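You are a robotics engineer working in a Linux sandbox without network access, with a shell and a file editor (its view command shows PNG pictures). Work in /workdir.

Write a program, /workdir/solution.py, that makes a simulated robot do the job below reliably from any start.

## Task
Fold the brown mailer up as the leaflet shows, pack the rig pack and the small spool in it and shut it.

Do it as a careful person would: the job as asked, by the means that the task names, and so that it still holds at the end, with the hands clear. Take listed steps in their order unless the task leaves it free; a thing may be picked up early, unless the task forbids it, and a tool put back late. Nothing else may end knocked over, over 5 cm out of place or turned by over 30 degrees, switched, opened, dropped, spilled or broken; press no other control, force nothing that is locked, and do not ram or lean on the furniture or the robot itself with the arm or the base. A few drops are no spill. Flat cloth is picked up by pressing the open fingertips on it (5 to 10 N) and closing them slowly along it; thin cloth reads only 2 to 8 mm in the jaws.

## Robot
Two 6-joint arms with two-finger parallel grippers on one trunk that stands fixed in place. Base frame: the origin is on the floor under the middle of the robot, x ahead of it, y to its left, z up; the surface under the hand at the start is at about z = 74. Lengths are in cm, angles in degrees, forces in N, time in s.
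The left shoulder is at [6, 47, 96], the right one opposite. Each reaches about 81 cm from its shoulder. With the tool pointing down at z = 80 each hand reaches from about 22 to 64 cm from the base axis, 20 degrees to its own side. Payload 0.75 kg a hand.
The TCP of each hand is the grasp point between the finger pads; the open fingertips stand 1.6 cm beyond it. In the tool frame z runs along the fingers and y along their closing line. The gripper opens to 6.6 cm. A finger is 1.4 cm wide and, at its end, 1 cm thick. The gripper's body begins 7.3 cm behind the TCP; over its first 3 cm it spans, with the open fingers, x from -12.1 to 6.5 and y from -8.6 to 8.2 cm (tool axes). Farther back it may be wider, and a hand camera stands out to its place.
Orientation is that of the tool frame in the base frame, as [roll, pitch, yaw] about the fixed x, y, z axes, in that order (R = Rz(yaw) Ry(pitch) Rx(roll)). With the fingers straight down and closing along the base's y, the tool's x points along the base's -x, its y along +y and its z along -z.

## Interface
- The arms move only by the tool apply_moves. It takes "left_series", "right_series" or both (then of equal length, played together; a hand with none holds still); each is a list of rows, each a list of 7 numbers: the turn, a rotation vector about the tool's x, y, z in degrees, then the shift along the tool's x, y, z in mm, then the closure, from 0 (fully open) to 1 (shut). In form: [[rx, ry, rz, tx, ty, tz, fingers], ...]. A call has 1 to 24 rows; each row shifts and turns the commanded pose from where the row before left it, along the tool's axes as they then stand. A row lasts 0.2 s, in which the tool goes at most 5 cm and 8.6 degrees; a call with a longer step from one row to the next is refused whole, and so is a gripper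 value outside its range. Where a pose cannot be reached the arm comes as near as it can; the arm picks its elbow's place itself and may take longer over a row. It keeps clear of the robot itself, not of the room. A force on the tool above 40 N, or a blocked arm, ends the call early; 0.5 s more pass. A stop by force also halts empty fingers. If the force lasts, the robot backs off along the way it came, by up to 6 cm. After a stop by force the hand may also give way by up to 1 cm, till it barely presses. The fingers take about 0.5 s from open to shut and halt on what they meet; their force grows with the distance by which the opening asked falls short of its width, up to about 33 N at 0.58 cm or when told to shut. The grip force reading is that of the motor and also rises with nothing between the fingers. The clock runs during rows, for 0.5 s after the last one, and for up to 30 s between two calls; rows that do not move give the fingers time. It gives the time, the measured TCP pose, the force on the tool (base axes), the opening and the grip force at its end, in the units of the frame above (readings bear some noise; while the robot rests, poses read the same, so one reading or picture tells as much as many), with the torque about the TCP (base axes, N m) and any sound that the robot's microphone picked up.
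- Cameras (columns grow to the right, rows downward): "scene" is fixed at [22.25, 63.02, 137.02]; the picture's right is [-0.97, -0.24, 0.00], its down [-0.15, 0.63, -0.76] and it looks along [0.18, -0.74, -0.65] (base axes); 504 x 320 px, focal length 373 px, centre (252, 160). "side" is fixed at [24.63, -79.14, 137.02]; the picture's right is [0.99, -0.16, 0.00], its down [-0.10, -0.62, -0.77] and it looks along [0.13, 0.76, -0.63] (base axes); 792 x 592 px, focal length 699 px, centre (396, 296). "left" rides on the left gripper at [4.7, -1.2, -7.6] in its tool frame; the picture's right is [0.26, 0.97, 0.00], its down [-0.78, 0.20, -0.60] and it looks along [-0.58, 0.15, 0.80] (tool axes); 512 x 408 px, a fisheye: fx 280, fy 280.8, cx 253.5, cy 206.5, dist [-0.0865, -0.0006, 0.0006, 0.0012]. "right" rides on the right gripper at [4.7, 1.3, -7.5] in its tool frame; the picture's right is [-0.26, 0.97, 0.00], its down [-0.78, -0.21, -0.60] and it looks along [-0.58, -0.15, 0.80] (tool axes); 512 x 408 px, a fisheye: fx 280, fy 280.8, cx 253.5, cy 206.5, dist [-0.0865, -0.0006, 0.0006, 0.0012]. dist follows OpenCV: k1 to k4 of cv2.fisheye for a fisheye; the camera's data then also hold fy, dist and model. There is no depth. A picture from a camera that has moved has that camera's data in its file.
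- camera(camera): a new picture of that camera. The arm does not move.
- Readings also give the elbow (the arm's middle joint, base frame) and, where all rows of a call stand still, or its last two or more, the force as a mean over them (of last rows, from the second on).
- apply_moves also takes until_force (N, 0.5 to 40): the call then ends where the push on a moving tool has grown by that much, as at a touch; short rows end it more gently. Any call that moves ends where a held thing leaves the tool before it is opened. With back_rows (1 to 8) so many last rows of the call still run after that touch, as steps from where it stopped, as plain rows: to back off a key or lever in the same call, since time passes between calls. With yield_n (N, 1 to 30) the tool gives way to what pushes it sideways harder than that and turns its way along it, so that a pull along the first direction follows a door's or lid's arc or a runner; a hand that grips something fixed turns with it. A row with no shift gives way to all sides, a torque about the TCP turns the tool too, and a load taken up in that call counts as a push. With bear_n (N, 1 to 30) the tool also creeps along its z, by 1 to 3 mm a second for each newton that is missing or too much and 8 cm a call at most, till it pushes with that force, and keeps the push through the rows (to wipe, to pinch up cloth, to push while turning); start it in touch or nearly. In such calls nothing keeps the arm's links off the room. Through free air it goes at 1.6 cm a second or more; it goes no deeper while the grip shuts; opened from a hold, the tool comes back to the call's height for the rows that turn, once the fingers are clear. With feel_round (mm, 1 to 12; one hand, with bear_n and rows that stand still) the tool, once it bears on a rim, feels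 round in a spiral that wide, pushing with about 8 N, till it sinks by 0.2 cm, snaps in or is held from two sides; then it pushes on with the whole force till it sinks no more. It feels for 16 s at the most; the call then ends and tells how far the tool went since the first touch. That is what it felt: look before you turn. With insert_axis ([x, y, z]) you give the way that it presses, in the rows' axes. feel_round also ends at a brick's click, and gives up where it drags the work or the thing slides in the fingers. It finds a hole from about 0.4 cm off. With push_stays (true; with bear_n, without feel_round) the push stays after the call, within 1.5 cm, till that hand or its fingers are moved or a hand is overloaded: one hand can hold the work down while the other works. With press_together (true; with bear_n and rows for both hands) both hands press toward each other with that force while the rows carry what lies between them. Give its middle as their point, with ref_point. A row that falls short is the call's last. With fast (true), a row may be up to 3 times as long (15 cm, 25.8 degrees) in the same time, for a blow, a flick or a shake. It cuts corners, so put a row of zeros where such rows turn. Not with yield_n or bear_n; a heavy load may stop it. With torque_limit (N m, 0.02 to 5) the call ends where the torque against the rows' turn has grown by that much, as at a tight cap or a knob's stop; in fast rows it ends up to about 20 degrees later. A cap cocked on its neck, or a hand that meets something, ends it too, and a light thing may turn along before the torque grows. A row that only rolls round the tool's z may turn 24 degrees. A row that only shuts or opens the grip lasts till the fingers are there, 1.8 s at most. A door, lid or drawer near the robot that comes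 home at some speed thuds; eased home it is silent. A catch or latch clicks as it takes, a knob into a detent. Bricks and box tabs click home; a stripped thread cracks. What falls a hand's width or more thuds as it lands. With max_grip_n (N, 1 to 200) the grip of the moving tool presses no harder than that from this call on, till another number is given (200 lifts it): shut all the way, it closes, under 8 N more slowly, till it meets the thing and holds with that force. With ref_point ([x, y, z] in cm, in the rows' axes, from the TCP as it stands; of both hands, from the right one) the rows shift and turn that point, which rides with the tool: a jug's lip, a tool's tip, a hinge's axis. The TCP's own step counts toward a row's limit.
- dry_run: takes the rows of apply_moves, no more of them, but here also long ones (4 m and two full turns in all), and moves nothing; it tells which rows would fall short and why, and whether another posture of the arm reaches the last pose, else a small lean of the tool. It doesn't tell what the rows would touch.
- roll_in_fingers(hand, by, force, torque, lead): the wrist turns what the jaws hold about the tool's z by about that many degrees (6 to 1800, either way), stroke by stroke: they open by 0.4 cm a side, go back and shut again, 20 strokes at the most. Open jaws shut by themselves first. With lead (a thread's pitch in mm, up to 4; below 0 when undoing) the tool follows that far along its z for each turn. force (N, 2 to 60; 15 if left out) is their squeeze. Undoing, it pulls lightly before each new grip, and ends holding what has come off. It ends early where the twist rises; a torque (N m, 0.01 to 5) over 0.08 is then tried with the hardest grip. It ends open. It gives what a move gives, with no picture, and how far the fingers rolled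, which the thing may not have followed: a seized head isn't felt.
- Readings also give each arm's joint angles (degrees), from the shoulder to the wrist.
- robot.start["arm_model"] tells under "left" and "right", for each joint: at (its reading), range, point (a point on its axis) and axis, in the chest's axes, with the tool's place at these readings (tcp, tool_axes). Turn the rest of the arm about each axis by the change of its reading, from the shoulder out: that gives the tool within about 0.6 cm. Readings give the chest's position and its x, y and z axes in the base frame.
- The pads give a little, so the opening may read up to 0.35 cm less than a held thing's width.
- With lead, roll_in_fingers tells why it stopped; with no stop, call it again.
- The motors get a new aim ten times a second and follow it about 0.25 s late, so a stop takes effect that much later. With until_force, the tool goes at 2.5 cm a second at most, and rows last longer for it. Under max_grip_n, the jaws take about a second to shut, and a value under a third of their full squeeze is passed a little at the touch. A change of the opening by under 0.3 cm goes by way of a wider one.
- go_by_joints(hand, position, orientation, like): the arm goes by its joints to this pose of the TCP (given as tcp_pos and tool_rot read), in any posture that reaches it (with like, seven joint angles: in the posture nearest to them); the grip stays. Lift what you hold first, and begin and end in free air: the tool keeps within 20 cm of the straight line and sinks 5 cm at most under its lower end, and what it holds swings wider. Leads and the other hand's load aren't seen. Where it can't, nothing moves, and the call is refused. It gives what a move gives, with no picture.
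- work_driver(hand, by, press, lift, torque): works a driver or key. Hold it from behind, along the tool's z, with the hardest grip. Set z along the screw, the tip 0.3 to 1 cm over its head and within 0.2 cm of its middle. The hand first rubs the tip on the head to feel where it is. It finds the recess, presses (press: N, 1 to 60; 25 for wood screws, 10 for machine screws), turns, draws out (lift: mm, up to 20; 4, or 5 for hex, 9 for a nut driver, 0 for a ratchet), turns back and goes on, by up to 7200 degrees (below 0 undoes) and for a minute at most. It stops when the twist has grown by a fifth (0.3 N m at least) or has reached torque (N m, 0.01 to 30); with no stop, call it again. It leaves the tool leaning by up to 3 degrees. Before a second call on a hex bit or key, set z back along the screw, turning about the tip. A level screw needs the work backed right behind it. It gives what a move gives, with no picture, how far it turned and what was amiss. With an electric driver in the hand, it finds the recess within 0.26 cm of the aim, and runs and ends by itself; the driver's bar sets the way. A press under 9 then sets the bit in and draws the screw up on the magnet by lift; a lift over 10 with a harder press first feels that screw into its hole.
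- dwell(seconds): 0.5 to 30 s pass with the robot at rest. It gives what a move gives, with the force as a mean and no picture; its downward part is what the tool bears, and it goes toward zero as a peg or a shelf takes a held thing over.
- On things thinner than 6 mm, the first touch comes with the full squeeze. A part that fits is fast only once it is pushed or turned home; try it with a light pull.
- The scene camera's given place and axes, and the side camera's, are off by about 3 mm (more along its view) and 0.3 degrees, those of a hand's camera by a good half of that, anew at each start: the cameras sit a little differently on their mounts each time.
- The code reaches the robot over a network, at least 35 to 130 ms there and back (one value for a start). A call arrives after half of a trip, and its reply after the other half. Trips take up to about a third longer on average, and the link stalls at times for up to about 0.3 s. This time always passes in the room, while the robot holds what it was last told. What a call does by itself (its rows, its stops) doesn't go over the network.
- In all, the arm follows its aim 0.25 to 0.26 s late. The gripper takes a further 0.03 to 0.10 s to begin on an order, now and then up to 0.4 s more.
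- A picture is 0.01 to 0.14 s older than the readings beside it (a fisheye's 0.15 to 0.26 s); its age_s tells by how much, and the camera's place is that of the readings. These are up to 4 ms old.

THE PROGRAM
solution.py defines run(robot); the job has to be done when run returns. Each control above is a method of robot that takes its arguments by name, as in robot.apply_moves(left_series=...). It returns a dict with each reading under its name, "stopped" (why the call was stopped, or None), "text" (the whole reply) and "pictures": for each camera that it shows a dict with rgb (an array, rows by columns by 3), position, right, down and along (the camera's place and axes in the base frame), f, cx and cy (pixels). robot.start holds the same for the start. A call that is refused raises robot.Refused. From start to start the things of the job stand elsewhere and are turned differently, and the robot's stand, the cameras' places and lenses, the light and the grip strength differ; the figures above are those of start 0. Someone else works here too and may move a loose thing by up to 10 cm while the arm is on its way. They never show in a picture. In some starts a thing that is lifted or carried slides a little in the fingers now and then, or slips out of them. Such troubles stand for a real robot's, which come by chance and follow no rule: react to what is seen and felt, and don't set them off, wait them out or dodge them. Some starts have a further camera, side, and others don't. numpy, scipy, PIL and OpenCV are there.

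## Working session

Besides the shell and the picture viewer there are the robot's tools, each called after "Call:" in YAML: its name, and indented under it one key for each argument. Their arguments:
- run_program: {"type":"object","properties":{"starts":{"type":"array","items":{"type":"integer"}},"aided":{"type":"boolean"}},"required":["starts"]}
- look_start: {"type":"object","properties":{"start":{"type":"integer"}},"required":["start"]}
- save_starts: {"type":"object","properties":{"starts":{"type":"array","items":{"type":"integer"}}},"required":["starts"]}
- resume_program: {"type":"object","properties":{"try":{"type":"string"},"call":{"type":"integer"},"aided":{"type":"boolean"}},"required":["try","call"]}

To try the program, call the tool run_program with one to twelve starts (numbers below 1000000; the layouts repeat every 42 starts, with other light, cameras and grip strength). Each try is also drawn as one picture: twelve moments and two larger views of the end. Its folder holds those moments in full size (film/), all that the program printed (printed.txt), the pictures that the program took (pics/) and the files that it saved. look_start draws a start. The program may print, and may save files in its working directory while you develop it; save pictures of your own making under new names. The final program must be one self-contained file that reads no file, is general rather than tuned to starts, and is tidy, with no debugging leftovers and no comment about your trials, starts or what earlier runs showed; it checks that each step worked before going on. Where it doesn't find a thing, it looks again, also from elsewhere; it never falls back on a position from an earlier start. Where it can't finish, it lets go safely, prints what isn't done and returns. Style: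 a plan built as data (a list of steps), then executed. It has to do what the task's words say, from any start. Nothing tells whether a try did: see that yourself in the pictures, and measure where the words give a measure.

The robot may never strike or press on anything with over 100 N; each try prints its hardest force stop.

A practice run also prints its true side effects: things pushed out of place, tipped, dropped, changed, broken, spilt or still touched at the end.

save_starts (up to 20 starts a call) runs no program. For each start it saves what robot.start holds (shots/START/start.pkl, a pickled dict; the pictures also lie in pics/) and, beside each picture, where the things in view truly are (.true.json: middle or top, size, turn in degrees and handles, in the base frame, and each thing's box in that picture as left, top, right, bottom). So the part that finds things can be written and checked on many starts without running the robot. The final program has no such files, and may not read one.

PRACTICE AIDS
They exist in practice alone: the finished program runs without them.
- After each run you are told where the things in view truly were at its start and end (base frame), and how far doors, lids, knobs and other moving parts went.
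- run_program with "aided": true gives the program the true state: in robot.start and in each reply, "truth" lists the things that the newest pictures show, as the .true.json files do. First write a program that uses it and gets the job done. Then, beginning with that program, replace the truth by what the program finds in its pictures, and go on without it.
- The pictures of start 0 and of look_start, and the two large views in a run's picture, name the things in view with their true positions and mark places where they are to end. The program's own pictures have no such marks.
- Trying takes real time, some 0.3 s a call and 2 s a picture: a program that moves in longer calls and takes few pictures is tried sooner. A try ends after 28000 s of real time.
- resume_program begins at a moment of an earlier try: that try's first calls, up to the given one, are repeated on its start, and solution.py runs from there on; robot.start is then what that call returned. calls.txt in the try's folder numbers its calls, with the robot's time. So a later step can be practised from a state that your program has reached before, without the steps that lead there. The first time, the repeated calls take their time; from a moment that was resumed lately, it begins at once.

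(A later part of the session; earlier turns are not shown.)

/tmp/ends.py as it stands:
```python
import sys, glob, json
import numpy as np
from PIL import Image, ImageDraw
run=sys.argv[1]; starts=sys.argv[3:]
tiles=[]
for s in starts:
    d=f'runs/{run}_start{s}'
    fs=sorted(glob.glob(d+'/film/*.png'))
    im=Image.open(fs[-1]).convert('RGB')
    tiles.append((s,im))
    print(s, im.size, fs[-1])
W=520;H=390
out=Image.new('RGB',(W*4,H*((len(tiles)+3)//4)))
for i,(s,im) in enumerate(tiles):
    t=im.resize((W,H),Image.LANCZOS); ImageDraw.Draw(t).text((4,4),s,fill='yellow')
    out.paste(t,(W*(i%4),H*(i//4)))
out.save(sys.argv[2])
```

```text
truly, at the end (base frame, cm): brown mailer middle [32.3, 10.6, 74.1], turned -101.0 degrees; blue beaded hook middle [41.2, -42.6, 75.6], turned -96.0 degrees; yellow beaded hook middle [32.7, -40.8, 75.6], turned -82.0 degrees; red beaded hook middle [50.9, -41.2, 75.6], turned -76.0 degrees; blue rig braid middle [42.1, -52.8, 75.0]; yellow rig braid middle [34.1, -51.3, 75.0]; rig parts board middle [42.0, -52.5, 74.7], turned -90.0 degrees; brown mailer left wall top middle [33.8, 19.0, 79.9], turned to 91.1 degrees (shut 90.0, open 0.0); red rig braid middle [50.8, -51.9, 75.0]; brown mailer left outer wall middle [33.9, 19.3, 77.1], turned to 89.5 degrees (shut 90.0, open 0.0); brown mailer left lid wing middle [34.2, 18.0, 77.9], turned to 93.4 degrees (shut 90.0, open 0.0); brown mailer left inner wall middle [33.8, 18.6, 77.1], turned to 88.2 degrees (shut 90.0, open 0.0); brown mailer left front ear middle [30.7, 19.6, 77.1], turned to 89.4 degrees (shut 90.0, open 0.0); order board middle [49.5, -23.7, 74.4], turned 136.0 degrees; yellow lead weight middle [34.6, -59.7, 75.7], turned -104.0 degrees; blue lead weight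 middle [42.0, -62.2, 75.7], turned -80.0 degrees
truly, parts that move: brown mailer front wall turns from 90 (shut) to 0 (open) degrees: 0 at the start, 0 to 153.3 on the way, 84 at the end; brown mailer left front ear turns from 90 (shut) to 0 (open) degrees: -0 at the start, -44.9 to 141.7 on the way, 89.4 at the end; brown mailer left outer wall turns from 90 (shut) to 0 (open) degrees: -0 at the start, -0 to 90.5 on the way, 89.5 at the end; brown mailer back wall turns from 90 (shut) to 0 (open) degrees: -0 at the start, -0.1 to 133.9 on the way, 86 at the end; brown mailer right front ear turns from 90 (shut) to 0 (open) degrees: -0 at the start, -44.9 to 150.9 on the way, 89.4 at the end; brown mailer left wall top turns from 90 (shut) to 0 (open) degrees: -0 at the start, -0 to 98.6 on the way, 91.1 at the end; brown mailer right inner wall turns from 90 (shut) to 0 (open) degrees: -0 at the start, -0 to 109.8 on the way, 88 at the end; brown mailer right outer wall turns from 90 (shut) to 0 (open) degrees: -0 at the start, -0.1 to 90.5 on the way, 89.5 at the end
0 s: survey
66 s: drag
75 s: ratchet back earL
87 s: ratchet back earL
98 s: carry
112 s: ratchet front
126 s: ratchet front
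138 s: ratchet front
150 s: crease front
188 s: raise back
221 s: hold back
235 s: recline
251 s: fold ear back earL
272 s: fold ear front earL
293 s: right front
311 s: close left
336 s: seat L
344 s: tip up
360 s: fold ear back earR
378 s: fold ear front earR
397 s: close right
435 s: seat R
444 s: pack rig pack
474 s: pack small spool
499 s: hold lid
518 s: clasp lid
540 s: fold wing
554 s: curl tuck
574 s: prop
585 s: tuck in
603 s: press lid

start 165: the program ran to its end; ended at 713 s after 467 calls; force stops 0; side effects: none; picture: runs/105_start165/film.png
truly, at the start (base frame, cm): brown mailer middle [33.2, 20.9, 74.1], turned -61.0 degrees; rig pack middle [41.1, -15.3, 75.7], turned 75.0 degrees; brown mailer inside top [33.5, 21.1, 74.3], turned -61.0 degrees; small spool middle [50.1, -17.8, 75.7], turned 75.0 degrees; order board middle [45.4, -16.5, 74.4], turned 75.0 degrees; brown mailer back wall middle [40.2, 24.8, 74.1], turned to -0.0 degrees (shut 90.0, open 0.0); brown mailer left outer wall middle [27.5, 31.2, 74.1], turned to -0.0 degrees (shut 90.0, open 0.0); brown mailer left back ear middle [34.9, 34.1, 74.1], turned to 0.0 degrees (shut 90.0, open 0.0); brown mailer front wall middle [26.1, 17.0, 74.1], turned to 0.0 degrees (shut 90.0, open 0.0); brown mailer right inner wall middle [41.9, 5.0, 74.1], turned to -0.0 degrees (shut 90.0, open 0.0); brown mailer right front ear middle [31.4, 7.7, 74.1], turned to -0.0 degrees (shut 90.0, open 0.0); brown mailer left wall top middle [25.9, 34.0, 74.1], turned to -0.0 degrees (shut 90.0, open 0.0); brown mailer lid middle [47.1, 28.6, 74.1], turned to -0.0 degrees (shut 90.0, open 0.0); brown mailer right back ear middle [45.3, 15.3, 74.1], turned to 0.0 degrees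 (shut 90.0, open 0.0); brown mailer left front ear middle [21.1, 26.5, 74.1], turned to -0.0 degrees (shut 90.0, open 0.0); brown mailer right outer wall middle [38.8, 10.6, 74.1], turned to -0.0 degrees (shut 90.0, open 0.0)
truly, at the end (base frame, cm): brown mailer middle [31.2, 11.1, 74.1], turned -97.0 degrees; small spool middle [30.7, 7.0, 75.1], turned 109.0 degrees; blue rig braid middle [37.0, -42.8, 75.0]; red rig braid middle [45.8, -41.9, 75.0]; blue beaded hook middle [36.2, -32.6, 75.6], turned -96.0 degrees; red beaded hook middle [45.9, -31.2, 75.6], turned -76.0 degrees; rig parts board middle [37.0, -42.5, 74.7], turned -90.0 degrees; red lead weight middle [46.0, -50.7, 75.7], turned -95.0 degrees; yellow rig braid middle [29.0, -41.3, 75.0]; blue lead weight middle [37.0, -52.2, 75.7], turned -80.0 degrees; yellow lead weight middle [29.6, -49.7, 75.7], turned -104.0 degrees; brown mailer left wall top middle [32.3, 19.5, 79.9], turned to 92.9 degrees (shut 90.0, open 0.0); yellow beaded hook middle [27.7, -30.8, 75.6], turned -82.0 degrees; brown mailer left outer wall middle [32.4, 19.8, 77.1], turned to 89.5 degrees (shut 90.0, open 0.0); brown mailer left lid wing middle [32.5, 18.5, 77.9], turned to 93.2 degrees (shut 90.0, open 0.0); brown mailer left inner wall middle [32.3, 19.1, 77.1], turned to 86.4 degrees (shut 90.0, open 0.0)
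truly, parts that move: brown mailer back wall turns from 90 (shut) to 0 (open) degrees: -0 at the start, -0.1 to 132.2 on the way, 88.4 at the end; brown mailer left outer wall turns from 90 (shut) to 0 (open) degrees: -0 at the start, -0 to 90.5 on the way, 89.5 at the end; brown mailer left back ear turns from 90 (shut) to 0 (open) degrees: 0 at the start, -14.3 to 153.4 on the way, 89.4 at the end; brown mailer front wall turns from 90 (shut) to 0 (open) degrees: 0 at the start, 0 to 151.1 on the way, 84.6 at the end; brown mailer right inner wall turns from 90 (shut) to 0 (open) degrees: -0 at the start, -0 to 109.2 on the way, 86.2 at the end; brown mailer right front ear turns from 90 (shut) to 0 (open) degrees: -0 at the start, -36.9 to 152 on the way, 89.4 at the end; brown mailer left wall top turns from 90 (shut) to 0 (open) degrees: -0 at the start, -0 to 98.5 on the way, 92.9 at the end; brown mailer lid turns from 90 (shut) to 0 (open) degrees: -0 at the start, -84.5 to 94.2 on the way, 90.9 at the end
0 s: survey
67 s: drag
78 s: ratchet back earL
91 s: ratchet back earL
102 s: ratchet back earL
114 s: carry
130 s: ratchet front
145 s: ratchet front
156 s: ratchet front
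169 s: crease front
209 s: raise back
240 s: hold back
256 s: recline
274 s: fold ear back earL
324 s: fold ear front earL
343 s: fold ear front earL
361 s: right front
377 s: close left
401 s: seat L
411 s: tip up
432 s: fold ear back earR
450 s: fold ear front earR
471 s: fold ear front earR
491 s: close right
524 s: seat R
532 s: pack rig pack
562 s: pack small spool
584 s: hold lid
602 s: clasp lid
625 s: fold wing
640 s: curl tuck
661 s: prop
674 s: tuck in
692 s: press lid

start 166: the program ran to its end; ended at 729 s after 458 calls; force stops 0; side effects: none; picture: runs/105_start166/film.png
truly, at the start (base frame, cm): brown mailer middle [34.9, 20.3, 74.1], turned -65.0 degrees; rig pack middle [35.3, -9.9, 75.7], turned 74.0 degrees; brown mailer inside top [35.3, 20.5, 74.3], turned -65.0 degrees; small spool middle [44.2, -12.5, 75.7], turned 74.0 degrees; order board middle [39.6, -11.2, 74.4], turned 74.0 degrees; brown mailer right inner wall middle [42.4, 3.8, 74.1], turned to -0.0 degrees (shut 90.0, open 0.0); brown mailer right front ear middle [32.2, 7.2, 74.1], turned to -0.0 degrees (shut 90.0, open 0.0); brown mailer right wall top middle [41.1, 6.7, 74.1], turned to -0.0 degrees (shut 90.0, open 0.0); brown mailer right outer wall middle [39.8, 9.6, 74.1], turned to -0.0 degrees (shut 90.0, open 0.0); brown mailer left back ear middle [37.6, 33.4, 74.1], turned to 0.0 degrees (shut 90.0, open 0.0); brown mailer back wall middle [42.2, 23.7, 74.1], turned to -0.0 degrees (shut 90.0, open 0.0); brown mailer left outer wall middle [30.0, 31.0, 74.1], turned to -0.0 degrees (shut 90.0, open 0.0); brown mailer left lid wing middle [45.3, 35.9, 74.1], turned to 0.0 degrees (shut 90.0, open 0.0); brown mailer lid middle [49.4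, 26.9, 74.1], turned to -0.0 degrees (shut 90.0, open 0.0); brown mailer left wall top middle [28.6, 33.9, 74.1], turned to -0.0 degrees (shut 90.0, open 0.0); brown mailer right back ear middle [46.6, 13.8, 74.1], turned to 0.0 degrees (shut 90.0, open 0.0)
truly, at the end (base frame, cm): brown mailer middle [31.9, 11.0, 74.1], turned -104.0 degrees; blue beaded hook middle [36.2, -32.6, 75.6], turned -96.0 degrees; blue rig braid middle [37.0, -42.8, 75.0]; red beaded hook middle [45.9, -31.2, 75.6], turned -76.0 degrees; red rig braid middle [45.8, -41.9, 75.0]; rig parts board middle [37.0, -42.5, 74.7], turned -90.0 degrees; yellow rig braid middle [29.0, -41.3, 75.0]; red lead weight middle [46.0, -50.7, 75.7], turned -95.0 degrees; blue lead weight middle [37.0, -52.2, 75.7], turned -80.0 degrees; yellow beaded hook middle [27.7, -30.8, 75.6], turned -82.0 degrees; yellow lead weight middle [29.6, -49.7, 75.7], turned -104.0 degrees; brown mailer left wall top middle [33.9, 19.2, 79.9], turned to 92.5 degrees (shut 90.0, open 0.0); brown mailer left outer wall middle [34.0, 19.6, 77.1], turned to 89.5 degrees (shut 90.0, open 0.0); brown mailer left lid wing middle [34.0, 18.2, 77.6], turned to 94.3 degrees (shut 90.0, open 0.0); brown mailer left inner wall middle [33.8, 18.9, 77.1], turned to 86.8 degrees (shut 90.0, open 0.0); brown mailer left front ear middle [30.8, 20.0, 77.1], turned to 89.4 degrees (shut 90.0, open 0.0)
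truly, parts that move: brown mailer right inner wall turns from 90 (shut) to 0 (open) degrees: -0 at the start, -0.1 to 110.4 on the way, 86.8 at the end; brown mailer right front ear turns from 90 (shut) to 0 (open) degrees: -0 at the start, -31 to 154.9 on the way, 89.4 at the end; brown mailer right wall top turns from 90 (shut) to 0 (open) degrees: -0 at the start, -0.6 to 97.9 on the way, 92.5 at the end; brown mailer right outer wall turns from 90 (shut) to 0 (open) degrees: -0 at the start, -0.1 to 90.5 on the way, 89.5 at the end; brown mailer left back ear turns from 90 (shut) to 0 (open) degrees: 0 at the start, -15.1 to 168.5 on the way, 89.4 at the end; brown mailer back wall turns from 90 (shut) to 0 (open) degrees: -0 at the start, -0.2 to 135.1 on the way, 89.1 at the end; brown mailer left outer wall turns from 90 (shut) to 0 (open) degrees: -0 at the start, -0.1 to 90.5 on the way, 89.5 at the end; brown mailer left lid wing turns from 90 (shut) to 0 (open) degrees: 0 at the start, 0 to 165.3 on the way, 94.3 at the end
0 s: survey
67 s: ratchet back earL
82 s: ratchet back earL
94 s: ratchet front
109 s: ratchet front
119 s: ratchet front
130 s: crease front
168 s: carry
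185 s: raise back
221 s: hold back
235 s: recline
252 s: fold ear back earL
274 s: fold ear front earL
297 s: fold ear front earL
314 s: right front
330 s: close left
355 s: seat L
363 s: tip up
385 s: fold ear back earR
404 s: fold ear back earR
420 s: fold ear front earR
451 s: fold ear front earR
467 s: close right
508 s: seat R
517 s: pack rig pack
548 s: pack small spool
575 s: hold lid
594 s: clasp lid
639 s: fold wing
654 s: curl tuck
677 s: prop
691 s: tuck in
710 s: press lid

start 167: the program ran to its end; ended at 769 s after 440 calls; force stops 0; side effects: post board was pushed out of place; picture: runs/105_start167/film.png
truly, at the start (base frame, cm): brown mailer middle [39.7, 26.3, 74.1], turned -67.0 degrees; rig pack middle [47.4, -12.4, 75.7], turned -141.0 degrees; brown mailer inside top [40.1, 26.4, 74.3], turned -67.0 degrees; small spool middle [41.6, -5.2, 75.7], turned -141.0 degrees; brown mailer right front ear middle [36.7, 13.3, 74.1], turned to -0.0 degrees (shut 90.0, open 0.0); brown mailer back wall middle [47.2, 29.4, 74.1], turned to -0.0 degrees (shut 90.0, open 0.0); order board middle [44.6, -8.9, 74.4], turned -141.0 degrees; brown mailer left back ear middle [42.8, 39.3, 74.1], turned to 0.0 degrees (shut 90.0, open 0.0); brown mailer left outer wall middle [35.1, 37.1, 74.1], turned to -0.0 degrees (shut 90.0, open 0.0); brown mailer front wall middle [32.4, 23.1, 74.1], turned to 0.0 degrees (shut 90.0, open 0.0); brown mailer right back ear middle [51.2, 19.5, 74.1], turned to 0.0 degrees (shut 90.0, open 0.0); brown mailer lid middle [54.4, 32.5, 74.1], turned to -0.0 degrees (shut 90.0, open 0.0); brown mailer right outer wall middle [44.4, 15.5, 74.1], turned to -0.0 degrees (shut 90.0, open 0.0);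 brown mailer right inner wall middle [46.9, 9.6, 74.1], turned to -0.0 degrees (shut 90.0, open 0.0); brown mailer left wall top middle [33.8, 40.0, 74.1], turned to -0.0 degrees (shut 90.0, open 0.0); brown mailer left front ear middle [28.2, 33.0, 74.1], turned to -0.0 degrees (shut 90.0, open 0.0)
truly, at the end (base frame, cm): brown mailer middle [32.1, 10.5, 74.1], turned -99.0 degrees; blue rig braid middle [42.0, -37.8, 75.0]; blue lead weight middle [42.0, -47.2, 75.7], turned -80.0 degrees; yellow lead weight middle [34.6, -44.7, 75.7], turned -104.0 degrees; rig parts board middle [42.0, -37.5, 74.7], turned -90.0 degrees; yellow rig braid middle [34.0, -36.3, 75.0]; red lead weight middle [51.0, -45.7, 75.7], turned -95.0 degrees; red rig braid middle [50.8, -36.9, 75.0]; blue beaded hook middle [41.2, -27.6, 75.6], turned -96.0 degrees; red beaded hook middle [50.9, -26.2, 75.6], turned -76.0 degrees; brown mailer left wall top middle [33.5, 18.9, 80.0], turned to 90.0 degrees (shut 90.0, open 0.0); yellow beaded hook middle [32.7, -25.8, 75.6], turned -82.0 degrees; brown mailer left outer wall middle [33.5, 19.2, 77.1], turned to 89.5 degrees (shut 90.0, open 0.0); brown mailer left inner wall middle [33.4, 18.5, 77.1], turned to 89.3 degrees (shut 90.0, open 0.0); brown mailer left lid wing middle [33.7, 17.7, 77.6], turned to 98.8 degrees (shut 90.0, open 0.0); brown mailer left front ear middle [30.3, 19.4, 77.1], turned to 89.4 degrees (shut 90.0, open 0.0)
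truly, parts that move: brown mailer right front ear turns from 90 (shut) to 0 (open) degrees: -0 at the start, -30.3 to 150.2 on the way, 89.4 at the end; brown mailer back wall turns from 90 (shut) to 0 (open) degrees: -0 at the start, -0.1 to 133.1 on the way, 88.2 at the end; brown mailer left back ear turns from 90 (shut) to 0 (open) degrees: 0 at the start, -19.6 to 164.2 on the way, 89.4 at the end; brown mailer left outer wall turns from 90 (shut) to 0 (open) degrees: -0 at the start, -0.9 to 90.5 on the way, 89.5 at the end; brown mailer front wall turns from 90 (shut) to 0 (open) degrees: 0 at the start, 0 to 149.4 on the way, 84.1 at the end; brown mailer right back ear turns from 90 (shut) to 0 (open) degrees: 0 at the start, -1.8 to 154.2 on the way, 89.4 at the end; brown mailer lid turns from 90 (shut) to 0 (open) degrees: -0 at the start, -79 to 94.4 on the way, 94.4 at the end; brown mailer right outer wall turns from 90 (shut) to 0 (open) degrees: -0 at the start, -0.1 to 90.5 on the way, 89.5 at the end
0 s: survey
62 s: drag
73 s: ratchet back earL
86 s: ratchet back earL
98 s: ratchet front
114 s: ratchet front
125 s: ratchet front
138 s: crease front
176 s: carry
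193 s: raise back
230 s: hold back
302 s: recline
318 s: fold ear back earL
368 s: fold ear front earL
386 s: right front
402 s: close left
430 s: seat L
439 s: tip up
457 s: fold ear back earR
475 s: fold ear front earR
497 s: close right
539 s: seat R
547 s: pack rig pack
576 s: pack small spool
602 s: hold lid
632 s: clasp lid
655 s: fold wing
671 s: fold wing
694 s: curl tuck
715 s: prop
729 s: tuck in
748 s: press lid

start 168: the program ran to its end; ended at 692 s after 447 calls; force stops 0; side effects: none; picture: runs/105_start168/film.png
truly, at the start (base frame, cm): brown mailer middle [35.6, 3.3, 74.1], turned -72.0 degrees; rig pack middle [41.0, -31.7, 75.7], turned -92.0 degrees; brown mailer inside top [36.0, 3.5, 74.3], turned -72.0 degrees; small spool middle [31.7, -31.4, 75.7], turned -92.0 degrees; red beaded hook middle [50.9, -46.2, 75.6], turned -76.0 degrees; blue beaded hook middle [41.2, -47.6, 75.6], turned -96.0 degrees; order board middle [36.5, -31.6, 74.4], turned -92.0 degrees; yellow beaded hook middle [32.7, -45.8, 75.6], turned -82.0 degrees; red rig braid middle [50.8, -56.9, 75.0]; blue rig braid middle [42.0, -57.8, 75.0]; rig parts board middle [42.0, -57.5, 74.7], turned -90.0 degrees; yellow rig braid middle [34.0, -56.3, 75.0]; brown mailer front wall middle [28.0, 0.9, 74.1], turned to 0.0 degrees (shut 90.0, open 0.0); brown mailer left front ear middle [24.8, 11.2, 74.1], turned to -0.0 degrees (shut 90.0, open 0.0); brown mailer right front ear middle [31.3, -9.3, 74.1], turned to -0.0 degrees (shut 90.0, open 0.0); brown mailer right inner wall middle [41.1, -14.0, 74.1], turned to -0.0 degrees (shut 90.0, open 0.0)
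truly, at the end (base frame, cm): brown mailer middle [32.3, 10.4, 74.1], turned -100.0 degrees; blue beaded hook middle [41.2, -47.6, 75.6], turned -96.0 degrees; yellow beaded hook middle [32.7, -45.8, 75.6], turned -82.0 degrees; red beaded hook middle [50.9, -46.2, 75.6], turned -76.0 degrees; order board middle [36.5, -31.6, 74.4], turned -92.0 degrees; brown mailer left wall top middle [33.8, 18.8, 80.0], turned to 87.0 degrees (shut 90.0, open 0.0); yellow rig braid middle [34.0, -56.3, 75.0]; blue rig braid middle [42.0, -57.8, 75.0]; rig parts board middle [42.0, -57.5, 74.7], turned -90.0 degrees; brown mailer left outer wall middle [33.8, 19.1, 77.1], turned to 89.5 degrees (shut 90.0, open 0.0); brown mailer left back ear middle [36.9, 18.3, 77.1], turned to 89.4 degrees (shut 90.0, open 0.0); brown mailer left lid wing middle [34.2, 17.8, 78.0], turned to 92.5 degrees (shut 90.0, open 0.0); brown mailer left inner wall middle [33.7, 18.4, 77.2], turned to 92.3 degrees (shut 90.0, open 0.0); red rig braid middle [50.8, -56.9, 75.0]; brown mailer left front ear middle [30.6, 19.4, 77.1], turned to 89.4 degrees (shut 90.0, open 0.0); yellow lead weight middle [34.6, -64.7, 75.7], turned -104.0 degrees
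truly, parts that move: brown mailer front wall turns from 90 (shut) to 0 (open) degrees: 0 at the start, 0 to 149.5 on the way, 83.9 at the end; brown mailer left front ear turns from 90 (shut) to 0 (open) degrees: -0 at the start, -30.8 to 142 on the way, 89.4 at the end; brown mailer right front ear turns from 90 (shut) to 0 (open) degrees: -0 at the start, -30.8 to 145.1 on the way, 89.4 at the end; brown mailer right inner wall turns from 90 (shut) to 0 (open) degrees: -0 at the start, -0 to 110.3 on the way, 88 at the end; brown mailer left inner wall turns from 90 (shut) to 0 (open) degrees: -0 at the start, -0 to 110.4 on the way, 92.3 at the end; brown mailer right outer wall turns from 90 (shut) to 0 (open) degrees: -0 at the start, -0.2 to 90.4 on the way, 89.5 at the end; brown mailer right wall top turns from 90 (shut) to 0 (open) degrees: -0 at the start, -0.1 to 97.9 on the way, 91.3 at the end; brown mailer right back ear turns from 90 (shut) to 0 (open) degrees: 0 at the start, -3.5 to 155.4 on the way, 89.4 at the end
0 s: survey
69 s: drag
79 s: drag
87 s: ratchet back earL
99 s: ratchet back earL
111 s: ratchet front
125 s: ratchet front
136 s: ratchet front
148 s: crease front
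187 s: carry
202 s: raise back
237 s: hold back
254 s: recline
271 s: fold ear back earL
296 s: fold ear front earL
312 s: fold ear front earL
331 s: right front
346 s: close left
372 s: seat L
381 s: tip up
402 s: fold ear back earR
421 s: fold ear front earR
440 s: close right
472 s: seat R
481 s: pack rig pack
514 s: pack small spool
546 s: hold lid
564 s: clasp lid
586 s: fold wing
601 s: curl tuck
631 s: prop
651 s: tuck in
671 s: press lid

start 169: the program ran to its end; ended at 781 s after 481 calls; force stops 1, the hardest at 40 N; side effects: none; picture: runs/105_start169/film.png
truly, at the start (base frame, cm): brown mailer middle [32.1, 15.0, 74.1], turned -107.0 degrees; rig pack middle [54.7, -21.8, 75.7], turned -114.0 degrees; brown mailer inside top [32.5, 14.9, 74.3], turned -107.0 degrees; small spool middle [46.2, -18.0, 75.7], turned -114.0 degrees; brown mailer back wall middle [39.8, 12.6, 74.1], turned to -0.0 degrees (shut 90.0, open 0.0); brown mailer right outer wall middle [28.6, 3.8, 74.1], turned to -0.0 degrees (shut 90.0, open 0.0); brown mailer front wall middle [24.5, 17.4, 74.1], turned to 0.0 degrees (shut 90.0, open 0.0); brown mailer right back ear middle [36.5, 2.4, 74.1], turned to 0.0 degrees (shut 90.0, open 0.0); brown mailer right front ear middle [21.4, 7.1, 74.1], turned to -0.0 degrees (shut 90.0, open 0.0); brown mailer right wall top middle [27.7, 0.7, 74.1], turned to -0.0 degrees (shut 90.0, open 0.0); brown mailer left outer wall middle [35.7, 26.2, 74.1], turned to -0.0 degrees (shut 90.0, open 0.0); brown mailer left back ear middle [42.9, 22.9, 74.1], turned to 0.0 degrees (shut 90.0, open 0.0); brown mailer lid middle [47.4, 10.2, 74.1], turned to -0.0 degrees (shut 90.0, open 0.0); brown mailer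 right inner wall middle [26.7, -2.3, 74.1], turned to -0.0 degrees (shut 90.0, open 0.0); brown mailer left front ear middle [27.8, 27.6, 74.1], turned to -0.0 degrees (shut 90.0, open 0.0); brown mailer right lid wing middle [44.4, 0.9, 74.1], turned to 0.0 degrees (shut 90.0, open 0.0)
truly, at the end (base frame, cm): brown mailer middle [31.9, 10.1, 74.1], turned -100.0 degrees; red beaded hook middle [45.9, -36.2, 75.6], turned -76.0 degrees; blue beaded hook middle [36.2, -37.6, 75.6], turned -96.0 degrees; red rig braid middle [45.8, -46.9, 75.0]; blue rig braid middle [37.0, -47.8, 75.0]; rig parts board middle [37.0, -47.5, 74.7], turned -90.0 degrees; yellow beaded hook middle [27.7, -35.8, 75.6], turned -82.0 degrees; yellow rig braid middle [29.0, -46.3, 75.0]; brown mailer left wall top middle [33.4, 18.5, 79.9], turned to 92.3 degrees (shut 90.0, open 0.0); red lead weight middle [46.0, -55.7, 75.7], turned -95.0 degrees; blue lead weight middle [37.0, -57.2, 75.7], turned -80.0 degrees; brown mailer left outer wall middle [33.4, 18.8, 77.1], turned to 89.5 degrees (shut 90.0, open 0.0); yellow lead weight middle [29.6, -54.7, 75.7], turned -104.0 degrees; brown mailer left lid wing middle [33.6, 17.5, 77.6], turned to 93.8 degrees (shut 90.0, open 0.0); brown mailer left inner wall middle [33.3, 18.1, 77.1], turned to 87.0 degrees (shut 90.0, open 0.0); brown mailer left front ear middle [30.2, 19.1, 77.1], turned to 89.4 degrees (shut 90.0, open 0.0)
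truly, parts that move: brown mailer back wall turns from 90 (shut) to 0 (open) degrees: -0 at the start, -0.3 to 133.9 on the way, 87.7 at the end; brown mailer right outer wall turns from 90 (shut) to 0 (open) degrees: -0 at the start, -0.1 to 90.5 on the way, 89.5 at the end; brown mailer front wall turns from 90 (shut) to 0 (open) degrees: 0 at the start, 0 to 154.8 on the way, 84.3 at the end; brown mailer right back ear turns from 90 (shut) to 0 (open) degrees: 0 at the start, -1.2 to 155.6 on the way, 89.4 at the end; brown mailer right front ear turns from 90 (shut) to 0 (open) degrees: -0 at the start, -49.5 to 155.8 on the way, 89.4 at the end; brown mailer right wall top turns from 90 (shut) to 0 (open) degrees: -0 at the start, -0 to 98.2 on the way, 92.2 at the end; brown mailer left outer wall turns from 90 (shut) to 0 (open) degrees: -0 at the start, -0 to 90.5 on the way, 89.5 at the end; brown mailer left back ear turns from 90 (shut) to 0 (open) degrees: 0 at the start, -14.3 to 152.9 on the way, 89.4 at the end
0 s: survey
65 s: drag
76 s: drag
84 s: ratchet back earL
97 s: ratchet back earL
109 s: ratchet back earL
122 s: carry
137 s: ratchet front
152 s: ratchet front
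Trying again: stopped in row 8 (left hand): the force on the tool passed its limit at 40 N (the readings are from after the stop); the commanded pose is now the measured one.
164 s: ratchet front
177 s: crease front
220 s: raise back
251 s: hold back
282 s: recline
336 s: fold ear back earL
358 s: fold ear front earL
380 s: fold ear front earL
398 s: right front
416 s: close left
440 s: seat L
448 s: tip up
472 s: fold ear back earR
490 s: fold ear front earR
508 s: fold ear front earR
524 s: close right
554 s: seat R
562 s: pack rig pack
595 s: pack small spool
619 s: hold lid
644 s: clasp lid
669 s: fold wing
691 s: curl tuck
724 s: prop
741 s: tuck in
761 s: press lid

start 170: the program ran to its end; ended at 722 s after 473 calls; force stops 0; side effects: none; picture: runs/105_start170/film.png
truly, at the start (base frame, cm): brown mailer middle [32.1, 1.8, 74.1], turned -85.0 degrees; rig pack middle [48.4, -17.0, 75.7], turned -14.0 degrees; brown mailer inside top [32.5, 1.8, 74.3], turned -85.0 degrees; small spool middle [46.1, -26.0, 75.7], turned -14.0 degrees; brown mailer back wall middle [40.2, 2.5, 74.1], turned to -0.0 degrees (shut 90.0, open 0.0); brown mailer left back ear middle [39.1, 13.1, 74.1], turned to 0.0 degrees (shut 90.0, open 0.0); brown mailer left outer wall middle [31.1, 13.5, 74.1], turned to -0.0 degrees (shut 90.0, open 0.0); brown mailer left wall top middle [30.8, 16.7, 74.1], turned to -0.0 degrees (shut 90.0, open 0.0); brown mailer front wall middle [24.1, 1.1, 74.1], turned to 0.0 degrees (shut 90.0, open 0.0); brown mailer left front ear middle [23.3, 11.8, 74.1], turned to -0.0 degrees (shut 90.0, open 0.0); brown mailer lid middle [48.0, 3.1, 74.1], turned to -0.0 degrees (shut 90.0, open 0.0); brown mailer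 left lid wing middle [47.2, 12.9, 74.1], turned to 0.0 degrees (shut 90.0, open 0.0); brown mailer left inner wall middle [30.6, 19.8, 74.1], turned to -0.0 degrees (shut 90.0, open 0.0); brown mailer right inner wall middle [33.7, -16.3, 74.1], turned to -0.0 degrees (shut 90.0, open 0.0); brown mailer right back ear middle [40.9, -8.3, 74.1], turned to 0.0 degrees (shut 90.0, open 0.0); brown mailer right wall top middle [33.4, -13.2, 74.1], turned to -0.0 degrees (shut 90.0, open 0.0)
truly, at the end (base frame, cm): brown mailer middle [31.3, 10.4, 74.1], turned -95.0 degrees; red beaded hook middle [45.9, -46.2, 75.6], turned -76.0 degrees; blue beaded hook middle [36.2, -47.6, 75.6], turned -96.0 degrees; yellow beaded hook middle [27.7, -45.8, 75.6], turned -82.0 degrees; brown mailer left wall top middle [32.1, 18.8, 79.9], turned to 92.6 degrees (shut 90.0, open 0.0); red rig braid middle [45.8, -56.9, 75.0]; blue rig braid middle [37.0, -57.8, 75.0]; rig parts board middle [37.0, -57.5, 74.7], turned -90.0 degrees; brown mailer left back ear middle [35.2, 18.5, 77.1], turned to 89.4 degrees (shut 90.0, open 0.0); brown mailer left outer wall middle [32.1, 19.2, 77.1], turned to 89.5 degrees (shut 90.0, open 0.0); order board middle [47.2, -21.3, 74.4], turned -14.0 degrees; brown mailer left lid wing middle [32.6, 17.8, 77.6], turned to 93.2 degrees (shut 90.0, open 0.0); yellow rig braid middle [29.0, -56.3, 75.0]; brown mailer left inner wall middle [32.0, 18.5, 77.1], turned to 86.7 degrees (shut 90.0, open 0.0); brown mailer left front ear middle [28.9, 19.1, 77.1], turned to 89.4 degrees (shut 90.0, open 0.0); red lead weight middle [46.0, -65.7, 75.7], turned -95.0 degrees
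truly, parts that move: brown mailer back wall turns from 90 (shut) to 0 (open) degrees: -0 at the start, -0.2 to 133 on the way, 86.2 at the end; brown mailer left back ear turns from 90 (shut) to 0 (open) degrees: 0 at the start, -14.5 to 148.5 on the way, 89.4 at the end; brown mailer left outer wall turns from 90 (shut) to 0 (open) degrees: -0 at the start, -0 to 90.5 on the way, 89.5 at the end; brown mailer left wall top turns from 90 (shut) to 0 (open) degrees: -0 at the start, -0 to 98.5 on the way, 92.6 at the end; brown mailer front wall turns from 90 (shut) to 0 (open) degrees: 0 at the start, 0 to 151.5 on the way, 84.4 at the end; brown mailer left front ear turns from 90 (shut) to 0 (open) degrees: -0 at the start, -38.4 to 152.5 on the way, 89.4 at the end; brown mailer lid turns from 90 (shut) to 0 (open) degrees: -0 at the start, -84.2 to 96.5 on the way, 96.5 at the end; brown mailer left lid wing turns from 90 (shut) to 0 (open) degrees: 0 at the start, 0 to 162.7 on the way, 93.2 at the end
0 s: survey
69 s: drag
79 s: drag
87 s: ratchet back earL
99 s: ratchet back earL
110 s: ratchet back earL
122 s: carry
136 s: ratchet front
150 s: ratchet front
162 s: ratchet front
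173 s: crease front
214 s: raise back
246 s: hold back
259 s: recline
276 s: fold ear back earL
298 s: fold ear front earL
319 s: fold ear front earL
336 s: right front
351 s: close left
376 s: seat L
385 s: tip up
407 s: fold ear back earR
426 s: fold ear front earR
463 s: fold ear front earR
479 s: close right
512 s: seat R
520 s: pack rig pack
551 s: pack small spool
577 s: hold lid
596 s: clasp lid
633 s: fold wing
648 s: curl tuck
670 s: prop
683 s: tuck in
702 s: press lid

start 171: the program ran to its end; ended at 688 s after 442 calls; force stops 0; side effects: none; picture: runs/105_start171/film.png
truly, at the start (base frame, cm): brown mailer middle [42.2, 9.3, 74.1], turned -62.0 degrees; rig pack middle [48.8, -25.0, 75.7], turned 10.0 degrees; brown mailer inside top [42.5, 9.5, 74.3], turned -62.0 degrees; small spool middle [50.5, -34.1, 75.7], turned 10.0 degrees; brown mailer left front ear middle [30.1, 15.0, 74.1], turned to -0.0 degrees (shut 90.0, open 0.0); brown mailer front wall middle [35.1, 5.5, 74.1], turned to 0.0 degrees (shut 90.0, open 0.0); brown mailer left outer wall middle [36.6, 19.6, 74.1], turned to -0.0 degrees (shut 90.0, open 0.0); brown mailer right front ear middle [40.3, -3.9, 74.1], turned to -0.0 degrees (shut 90.0, open 0.0); brown mailer left wall top middle [35.1, 22.5, 74.1], turned to -0.0 degrees (shut 90.0, open 0.0); order board middle [49.6, -29.4, 74.4], turned 10.0 degrees; brown mailer left inner wall middle [33.6, 25.3, 74.1], turned to -0.0 degrees (shut 90.0, open 0.0); brown mailer right inner wall middle [50.8, -6.7, 74.1], turned to -0.0 degrees (shut 90.0, open 0.0); brown mailer left back ear middle [44.1, 22.5, 74.1], turned to 0.0 degrees (shut 90.0, open 0.0); brown mailer right wall top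 middle [49.3, -3.9, 74.1], turned to -0.0 degrees (shut 90.0, open 0.0); brown mailer back wall middle [49.3, 13.1, 74.1], turned to -0.0 degrees (shut 90.0, open 0.0); brown mailer right outer wall middle [47.8, -1.1, 74.1], turned to -0.0 degrees (shut 90.0, open 0.0)
truly, at the end (base frame, cm): brown mailer middle [32.2, 10.7, 74.1], turned -100.0 degrees; blue beaded hook middle [41.2, -47.6, 75.6], turned -96.0 degrees; yellow beaded hook middle [32.7, -45.8, 75.6], turned -82.0 degrees; red beaded hook middle [50.9, -46.2, 75.6], turned -76.0 degrees; brown mailer left wall top middle [33.7, 19.1, 79.9], turned to 90.9 degrees (shut 90.0, open 0.0); order board middle [49.6, -29.4, 74.4], turned 10.0 degrees; yellow rig braid middle [34.0, -56.3, 75.0]; blue rig braid middle [42.0, -57.8, 75.0]; brown mailer left outer wall middle [33.7, 19.4, 77.1], turned to 89.5 degrees (shut 90.0, open 0.0); rig parts board middle [42.0, -57.5, 74.7], turned -90.0 degrees; brown mailer left lid wing middle [34.0, 18.1, 77.7], turned to 93.7 degrees (shut 90.0, open 0.0); brown mailer left inner wall middle [33.6, 18.7, 77.1], turned to 88.3 degrees (shut 90.0, open 0.0); brown mailer left front ear middle [30.5, 19.7, 77.1], turned to 89.4 degrees (shut 90.0, open 0.0); red rig braid middle [50.8, -56.9, 75.0]; yellow lead weight middle [34.6, -64.7, 75.7], turned -104.0 degrees; brown mailer lid middle [32.7, 10.6, 79.8], turned to 94.6 degrees (shut 90.0, open 0.0)
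truly, parts that move: brown mailer left front ear turns from 90 (shut) to 0 (open) degrees: -0 at the start, -30.9 to 156.9 on the way, 89.4 at the end; brown mailer front wall turns from 90 (shut) to 0 (open) degrees: 0 at the start, 0 to 149.5 on the way, 84.2 at the end; brown mailer left outer wall turns from 90 (shut) to 0 (open) degrees: -0 at the start, -0 to 90.5 on the way, 89.5 at the end; brown mailer right front ear turns from 90 (shut) to 0 (open) degrees: -0 at the start, -30.9 to 144.2 on the way, 89.4 at the end; brown mailer left wall top turns from 90 (shut) to 0 (open) degrees: -0 at the start, -0 to 98.7 on the way, 90.9 at the end; brown mailer left inner wall turns from 90 (shut) to 0 (open) degrees: -0 at the start, -0 to 111.3 on the way, 88.3 at the end; brown mailer right inner wall turns from 90 (shut) to 0 (open) degrees: -0 at the start, -0 to 110.5 on the way, 87.5 at the end; brown mailer left back ear turns from 90 (shut) to 0 (open) degrees: 0 at the start, -15.9 to 150.1 on the way, 89.4 at the end
0 s: survey
62 s: drag
72 s: ratchet back earL
84 s: ratchet back earL
96 s: carry
112 s: ratchet front
127 s: ratchet front
139 s: ratchet front
151 s: crease front
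191 s: raise back
222 s: hold back
237 s: recline
281 s: fold ear back earL
303 s: fold ear front earL
322 s: fold ear front earL
339 s: right front
356 s: close left
381 s: seat L
390 s: tip up
413 s: fold ear back earR
430 s: fold ear front earR
450 s: close right
485 s: seat R
494 s: pack rig pack
526 s: pack small spool
552 s: hold lid
571 s: clasp lid
592 s: fold wing
612 s: curl tuck
634 s: prop
649 s: tuck in
668 s: press lid

start 172: the program ran to its end; ended at 657 s after 429 calls; force stops 0; side effects: none; picture: runs/105_start172/film.png
truly, at the start (base frame, cm): brown mailer middle [30.9, 6.6, 74.1], turned -57.0 degrees; rig pack middle [48.0, -28.4, 75.7], turned 74.0 degrees; brown mailer inside top [31.2, 6.8, 74.3], turned -57.0 degrees; small spool middle [56.9, -31.0, 75.7], turned 74.0 degrees; brown mailer back wall middle [37.6, 11.0, 74.1], turned to -0.0 degrees (shut 90.0, open 0.0); order board middle [52.3, -29.7, 74.4], turned 74.0 degrees; brown mailer right back ear middle [43.4, 2.0, 74.1], turned to 0.0 degrees (shut 90.0, open 0.0); brown mailer right outer wall middle [37.4, -3.2, 74.1], turned to -0.0 degrees (shut 90.0, open 0.0); red beaded hook middle [45.9, -46.2, 75.6], turned -76.0 degrees; brown mailer front wall middle [24.2, 2.2, 74.1], turned to 0.0 degrees (shut 90.0, open 0.0); brown mailer right wall top middle [39.2, -5.9, 74.1], turned to -0.0 degrees (shut 90.0, open 0.0); brown mailer lid middle [44.2, 15.4, 74.1], turned to -0.0 degrees (shut 90.0, open 0.0); brown mailer right front ear middle [30.2, -6.7, 74.1], turned to -0.0 degrees (shut 90.0, open 0.0); brown mailer right lid wing middle [49.6, 7.2, 74.1], turned to 0.0 degrees (shut 90.0, open 0.0); blue beaded hook middle [36.2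, -47.6, 75.6], turned -96.0 degrees; brown mailer left back ear middle [31.6, 19.9, 74.1], turned to 0.0 degrees (shut 90.0, open 0.0)
truly, at the end (base frame, cm): brown mailer middle [33.3, 10.8, 74.1], turned -102.0 degrees; red beaded hook middle [45.9, -46.2, 75.6], turned -76.0 degrees; blue beaded hook middle [36.2, -47.6, 75.6], turned -96.0 degrees; brown mailer left wall top middle [35.1, 19.2, 79.9], turned to 91.9 degrees (shut 90.0, open 0.0); yellow beaded hook middle [27.7, -45.8, 75.6], turned -82.0 degrees; order board middle [52.3, -29.7, 74.4], turned 74.0 degrees; red rig braid middle [45.8, -56.9, 75.0]; brown mailer left outer wall middle [35.1, 19.5, 77.1], turned to 89.5 degrees (shut 90.0, open 0.0); blue rig braid middle [37.0, -57.8, 75.0]; brown mailer left lid wing middle [35.3, 18.1, 77.8], turned to 93.6 degrees (shut 90.0, open 0.0); brown mailer left inner wall middle [35.0, 18.8, 77.1], turned to 87.4 degrees (shut 90.0, open 0.0); rig parts board middle [37.0, -57.5, 74.7], turned -90.0 degrees; brown mailer left front ear middle [31.9, 19.8, 77.1], turned to 89.4 degrees (shut 90.0, open 0.0); yellow rig braid middle [29.0, -56.3, 75.0]; brown mailer lid middle [33.8, 10.7, 79.9], turned to 93.4 degrees (shut 90.0, open 0.0); red lead weight middle [46.0, -65.7, 75.7], turned -95.0 degrees
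truly, parts that move: brown mailer back wall turns from 90 (shut) to 0 (open) degrees: -0 at the start, -0.2 to 134.1 on the way, 86.5 at the end; brown mailer right back ear turns from 90 (shut) to 0 (open) degrees: 0 at the start, -2.5 to 153.4 on the way, 89.4 at the end; brown mailer right outer wall turns from 90 (shut) to 0 (open) degrees: -0 at the start, -0.1 to 90.5 on the way, 89.5 at the end; brown mailer front wall turns from 90 (shut) to 0 (open) degrees: 0 at the start, 0 to 150.8 on the way, 84.2 at the end; brown mailer right wall top turns from 90 (shut) to 0 (open) degrees: -0 at the start, -0 to 98.3 on the way, 92 at the end; brown mailer lid turns from 90 (shut) to 0 (open) degrees: -0 at the start, -79.5 to 93.4 on the way, 93.4 at the end; brown mailer right front ear turns from 90 (shut) to 0 (open) degrees: -0 at the start, -35.8 to 143.7 on the way, 89.4 at the end; brown mailer right lid wing turns from 90 (shut) to 0 (open) degrees: 0 at the start, 0 to 172 on the way, 103.3 at the end
0 s: survey
67 s: drag
77 s: ratchet back earL
89 s: ratchet back earL
101 s: ratchet back earL
114 s: carry
131 s: ratchet front
146 s: ratchet front
158 s: crease front
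198 s: raise back
233 s: hold back
248 s: recline
265 s: fold ear back earL
285 s: fold ear front earL
305 s: right front
323 s: close left
348 s: seat L
356 s: tip up
378 s: fold ear back earR
396 s: fold ear front earR
415 s: close right
452 s: seat R
461 s: pack rig pack
494 s: pack small spool
521 s: hold lid
544 s: clasp lid
565 s: fold wing
582 s: curl tuck
604 s: prop
618 s: tuck in
637 s: press lid

start 173: the program ran to its end; ended at 1790 s after 544 calls; force stops 2, the hardest at 52 N; side effects: none; picture: runs/105_start173/film.png
truly, at the start (base frame, cm): brown mailer middle [36.6, 16.7, 74.1], turned -69.0 degrees; rig pack middle [44.3, -14.1, 75.7], turned -111.0 degrees; brown mailer inside top [36.9, 16.8, 74.3], turned -69.0 degrees; small spool middle [35.6, -10.8, 75.7], turned -111.0 degrees; rig keeper middle [36.0, -78.0, 75.3], turned -90.0 degrees; brown mailer back wall middle [44.1, 19.6, 74.1], turned to -0.0 degrees (shut 90.0, open 0.0); brown mailer left back ear middle [40.0, 29.6, 74.1], turned to 0.0 degrees (shut 90.0, open 0.0); brown mailer lid middle [51.4, 22.5, 74.1], turned to -0.0 degrees (shut 90.0, open 0.0); brown mailer left lid wing middle [47.8, 31.7, 74.1], turned to 0.0 degrees (shut 90.0, open 0.0); brown mailer left outer wall middle [32.3, 27.6, 74.1], turned to -0.0 degrees (shut 90.0, open 0.0); brown mailer right back ear middle [47.8, 9.6, 74.1], turned to 0.0 degrees (shut 90.0, open 0.0); brown mailer left wall top middle [31.1, 30.6, 74.1], turned to -0.0 degrees (shut 90.0, open 0.0); blue lead weight middle [37.0, -52.2, 75.7], turned -80.0 degrees; brown mailer right lid wing middle [55.0, 13.4, 74.1], turned to 0.0 degrees (shut 90.0, open 0.0); brown mailer front wall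 middle [29.1, 13.8, 74.1], turned to 0.0 degrees (shut 90.0, open 0.0); red lead weight middle [46.0, -50.7, 75.7], turned -95.0 degrees
truly, at the end (base frame, cm): brown mailer middle [35.7, 6.3, 78.3], turned -76.0 degrees; rig pack middle [44.1, -14.4, 75.7], turned -107.0 degrees; small spool middle [35.3, -11.6, 75.7], turned -108.0 degrees; blue rig braid middle [37.0, -42.8, 75.0]; red rig braid middle [45.8, -41.9, 75.0]; blue beaded hook middle [36.2, -32.6, 75.6], turned -96.0 degrees; red beaded hook middle [45.9, -31.2, 75.6], turned -76.0 degrees; rig parts board middle [37.0, -42.5, 74.7], turned -90.0 degrees; red lead weight middle [46.0, -50.7, 75.7], turned -95.0 degrees; blue lead weight middle [37.0, -52.2, 75.7], turned -80.0 degrees; yellow rig braid middle [29.0, -41.3, 75.0]; yellow lead weight middle [29.6, -49.7, 75.7], turned -104.0 degrees; brown mailer left wall top middle [38.1, 15.7, 81.6], turned to 88.7 degrees (shut 90.0, open 0.0); yellow beaded hook middle [27.7, -30.8, 75.6], turned -82.0 degrees; brown mailer left outer wall middle [35.8, 15.4, 80.0], turned to 89.5 degrees (shut 90.0, open 0.0); brown mailer left lid wing middle [45.7, 19.0, 76.1], turned to 0.2 degrees (shut 90.0, open 0.0)
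truly, parts that move: brown mailer back wall turns from 90 (shut) to 0 (open) degrees: -0 at the start, -0.1 to 133.7 on the way, 85.9 at the end; brown mailer left back ear turns from 90 (shut) to 0 (open) degrees: 0 at the start, -19.8 to 152.3 on the way, 89.4 at the end; brown mailer lid turns from 90 (shut) to 0 (open) degrees: -0 at the start, -81.7 to 0.6 on the way, -42.7 at the end; brown mailer left lid wing turns from 90 (shut) to 0 (open) degrees: 0 at the start, 0 to 0.4 on the way, 0.2 at the end; brown mailer left outer wall turns from 90 (shut) to 0 (open) degrees: -0 at the start, -0.3 to 90.5 on the way, 89.5 at the end; brown mailer right back ear turns from 90 (shut) to 0 (open) degrees: 0 at the start, -2.9 to 154.1 on the way, 87.6 at the end; brown mailer left wall top turns from 90 (shut) to 0 (open) degrees: -0 at the start, -0 to 98.6 on the way, 88.7 at the end; brown mailer right lid wing turns from 90 (shut) to 0 (open) degrees: 0 at the start, 0 to 53 on the way, 26 at the end
0 s: survey
66 s: ratchet back earL
81 s: ratchet back earL
93 s: carry
110 s: ratchet front
124 s: ratchet front
136 s: ratchet front
148 s: crease front
187 s: raise back
221 s: hold back
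237 s: recline
254 s: fold ear back earL
276 s: fold ear front earL
294 s: fold ear front earL
312 s: right front
328 s: close left
353 s: seat L
362 s: tip up
378 s: fold ear back earR
397 s: fold ear front earR
418 s: fold ear front earR
438 s: close right
Trying again: stopped in row 5 (right hand): the force on the tool passed its limit at 52 N (the readings are from after the stop); the commanded pose is now the measured one.
Still the mailer is not where it should be.
522 s: latch again R
Trying again: the mailer is not where it should be.
Still the mailer is not where it should be.
631 s: seat R
Trying again: the right arm finds no free way.
Still the mailer is not where it should be.
701 s: seat R
Trying again: the right arm finds no free way.
Still the mailer is not where it should be.
761 s: latch again R
Trying again: the mailer is not where it should be.
Still the mailer is not where it should be.
871 s: seat R
Trying again: the right arm finds no free way.
Still the mailer is not where it should be.
941 s: seat R
Trying again: the right arm finds no free way.
Still the mailer is not where it should be.
1010 s: latch again R
Trying again: the mailer is not where it should be.
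Still the mailer is not where it should be.
1120 s: seat R
Trying again: the right arm finds no free way.
Still the mailer is not where it should be.
1188 s: seat R
Trying again: the right arm finds no free way.
Still the mailer is not where it should be.
1257 s: latch again R
Trying again: the mailer is not where it should be.
Still the mailer is not where it should be.
1367 s: seat R
Trying again: the right arm finds no free way.
Still the mailer is not where it should be.
1436 s: seat R
Trying again: the right arm finds no free way.
Still the mailer is not where it should be.
1506 s: latch again R
Trying again: the mailer is not where it should be.
Still the mailer is not where it should be.
1617 s: seat R
Trying again: the right arm finds no free way.
Still the mailer is not where it should be.
1686 s: seat R
Trying again: the right arm finds no free way.
Still the mailer is not where it should be.
Not done: closing the right side, packing the rig pack, packing the small spool, folding the wings and the tuck flap in and shutting the lid.
```

```bash
cd /workdir; cmp solution.py ck/v104/solution.py && echo same; python -m py_compile solution.py && echo ok; wc -l solution.py; grep -nE "open\(|pickle|imwrite|truth|np\.load|np\.save" solution.py | head; timeout 60 python /tmp/ends.py 105 view/e105.png 159 142 164 165 166 167 168 169 170 171 172 173
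```

```text
same
ok
2357 solution.py
159 (640, 400) runs/105_start159/film/11_782s.png
142 (640, 400) runs/105_start142/film/11_557s.png
164 (640, 400) runs/105_start164/film/11_623s.png
165 (640, 400) runs/105_start165/film/11_713s.png
166 (640, 400) runs/105_start166/film/11_729s.png
167 (640, 400) runs/105_start167/film/11_769s.png
168 (640, 400) runs/105_start168/film/11_692s.png
169 (640, 400) runs/105_start169/film/11_781s.png
170 (640, 400) runs/105_start170/film/11_722s.png
171 (640, 400) runs/105_start171/film/11_688s.png
172 (640, 400) runs/105_start172/film/11_657s.png
173 (640, 400) runs/105_start173/film/11_1790s.png
```

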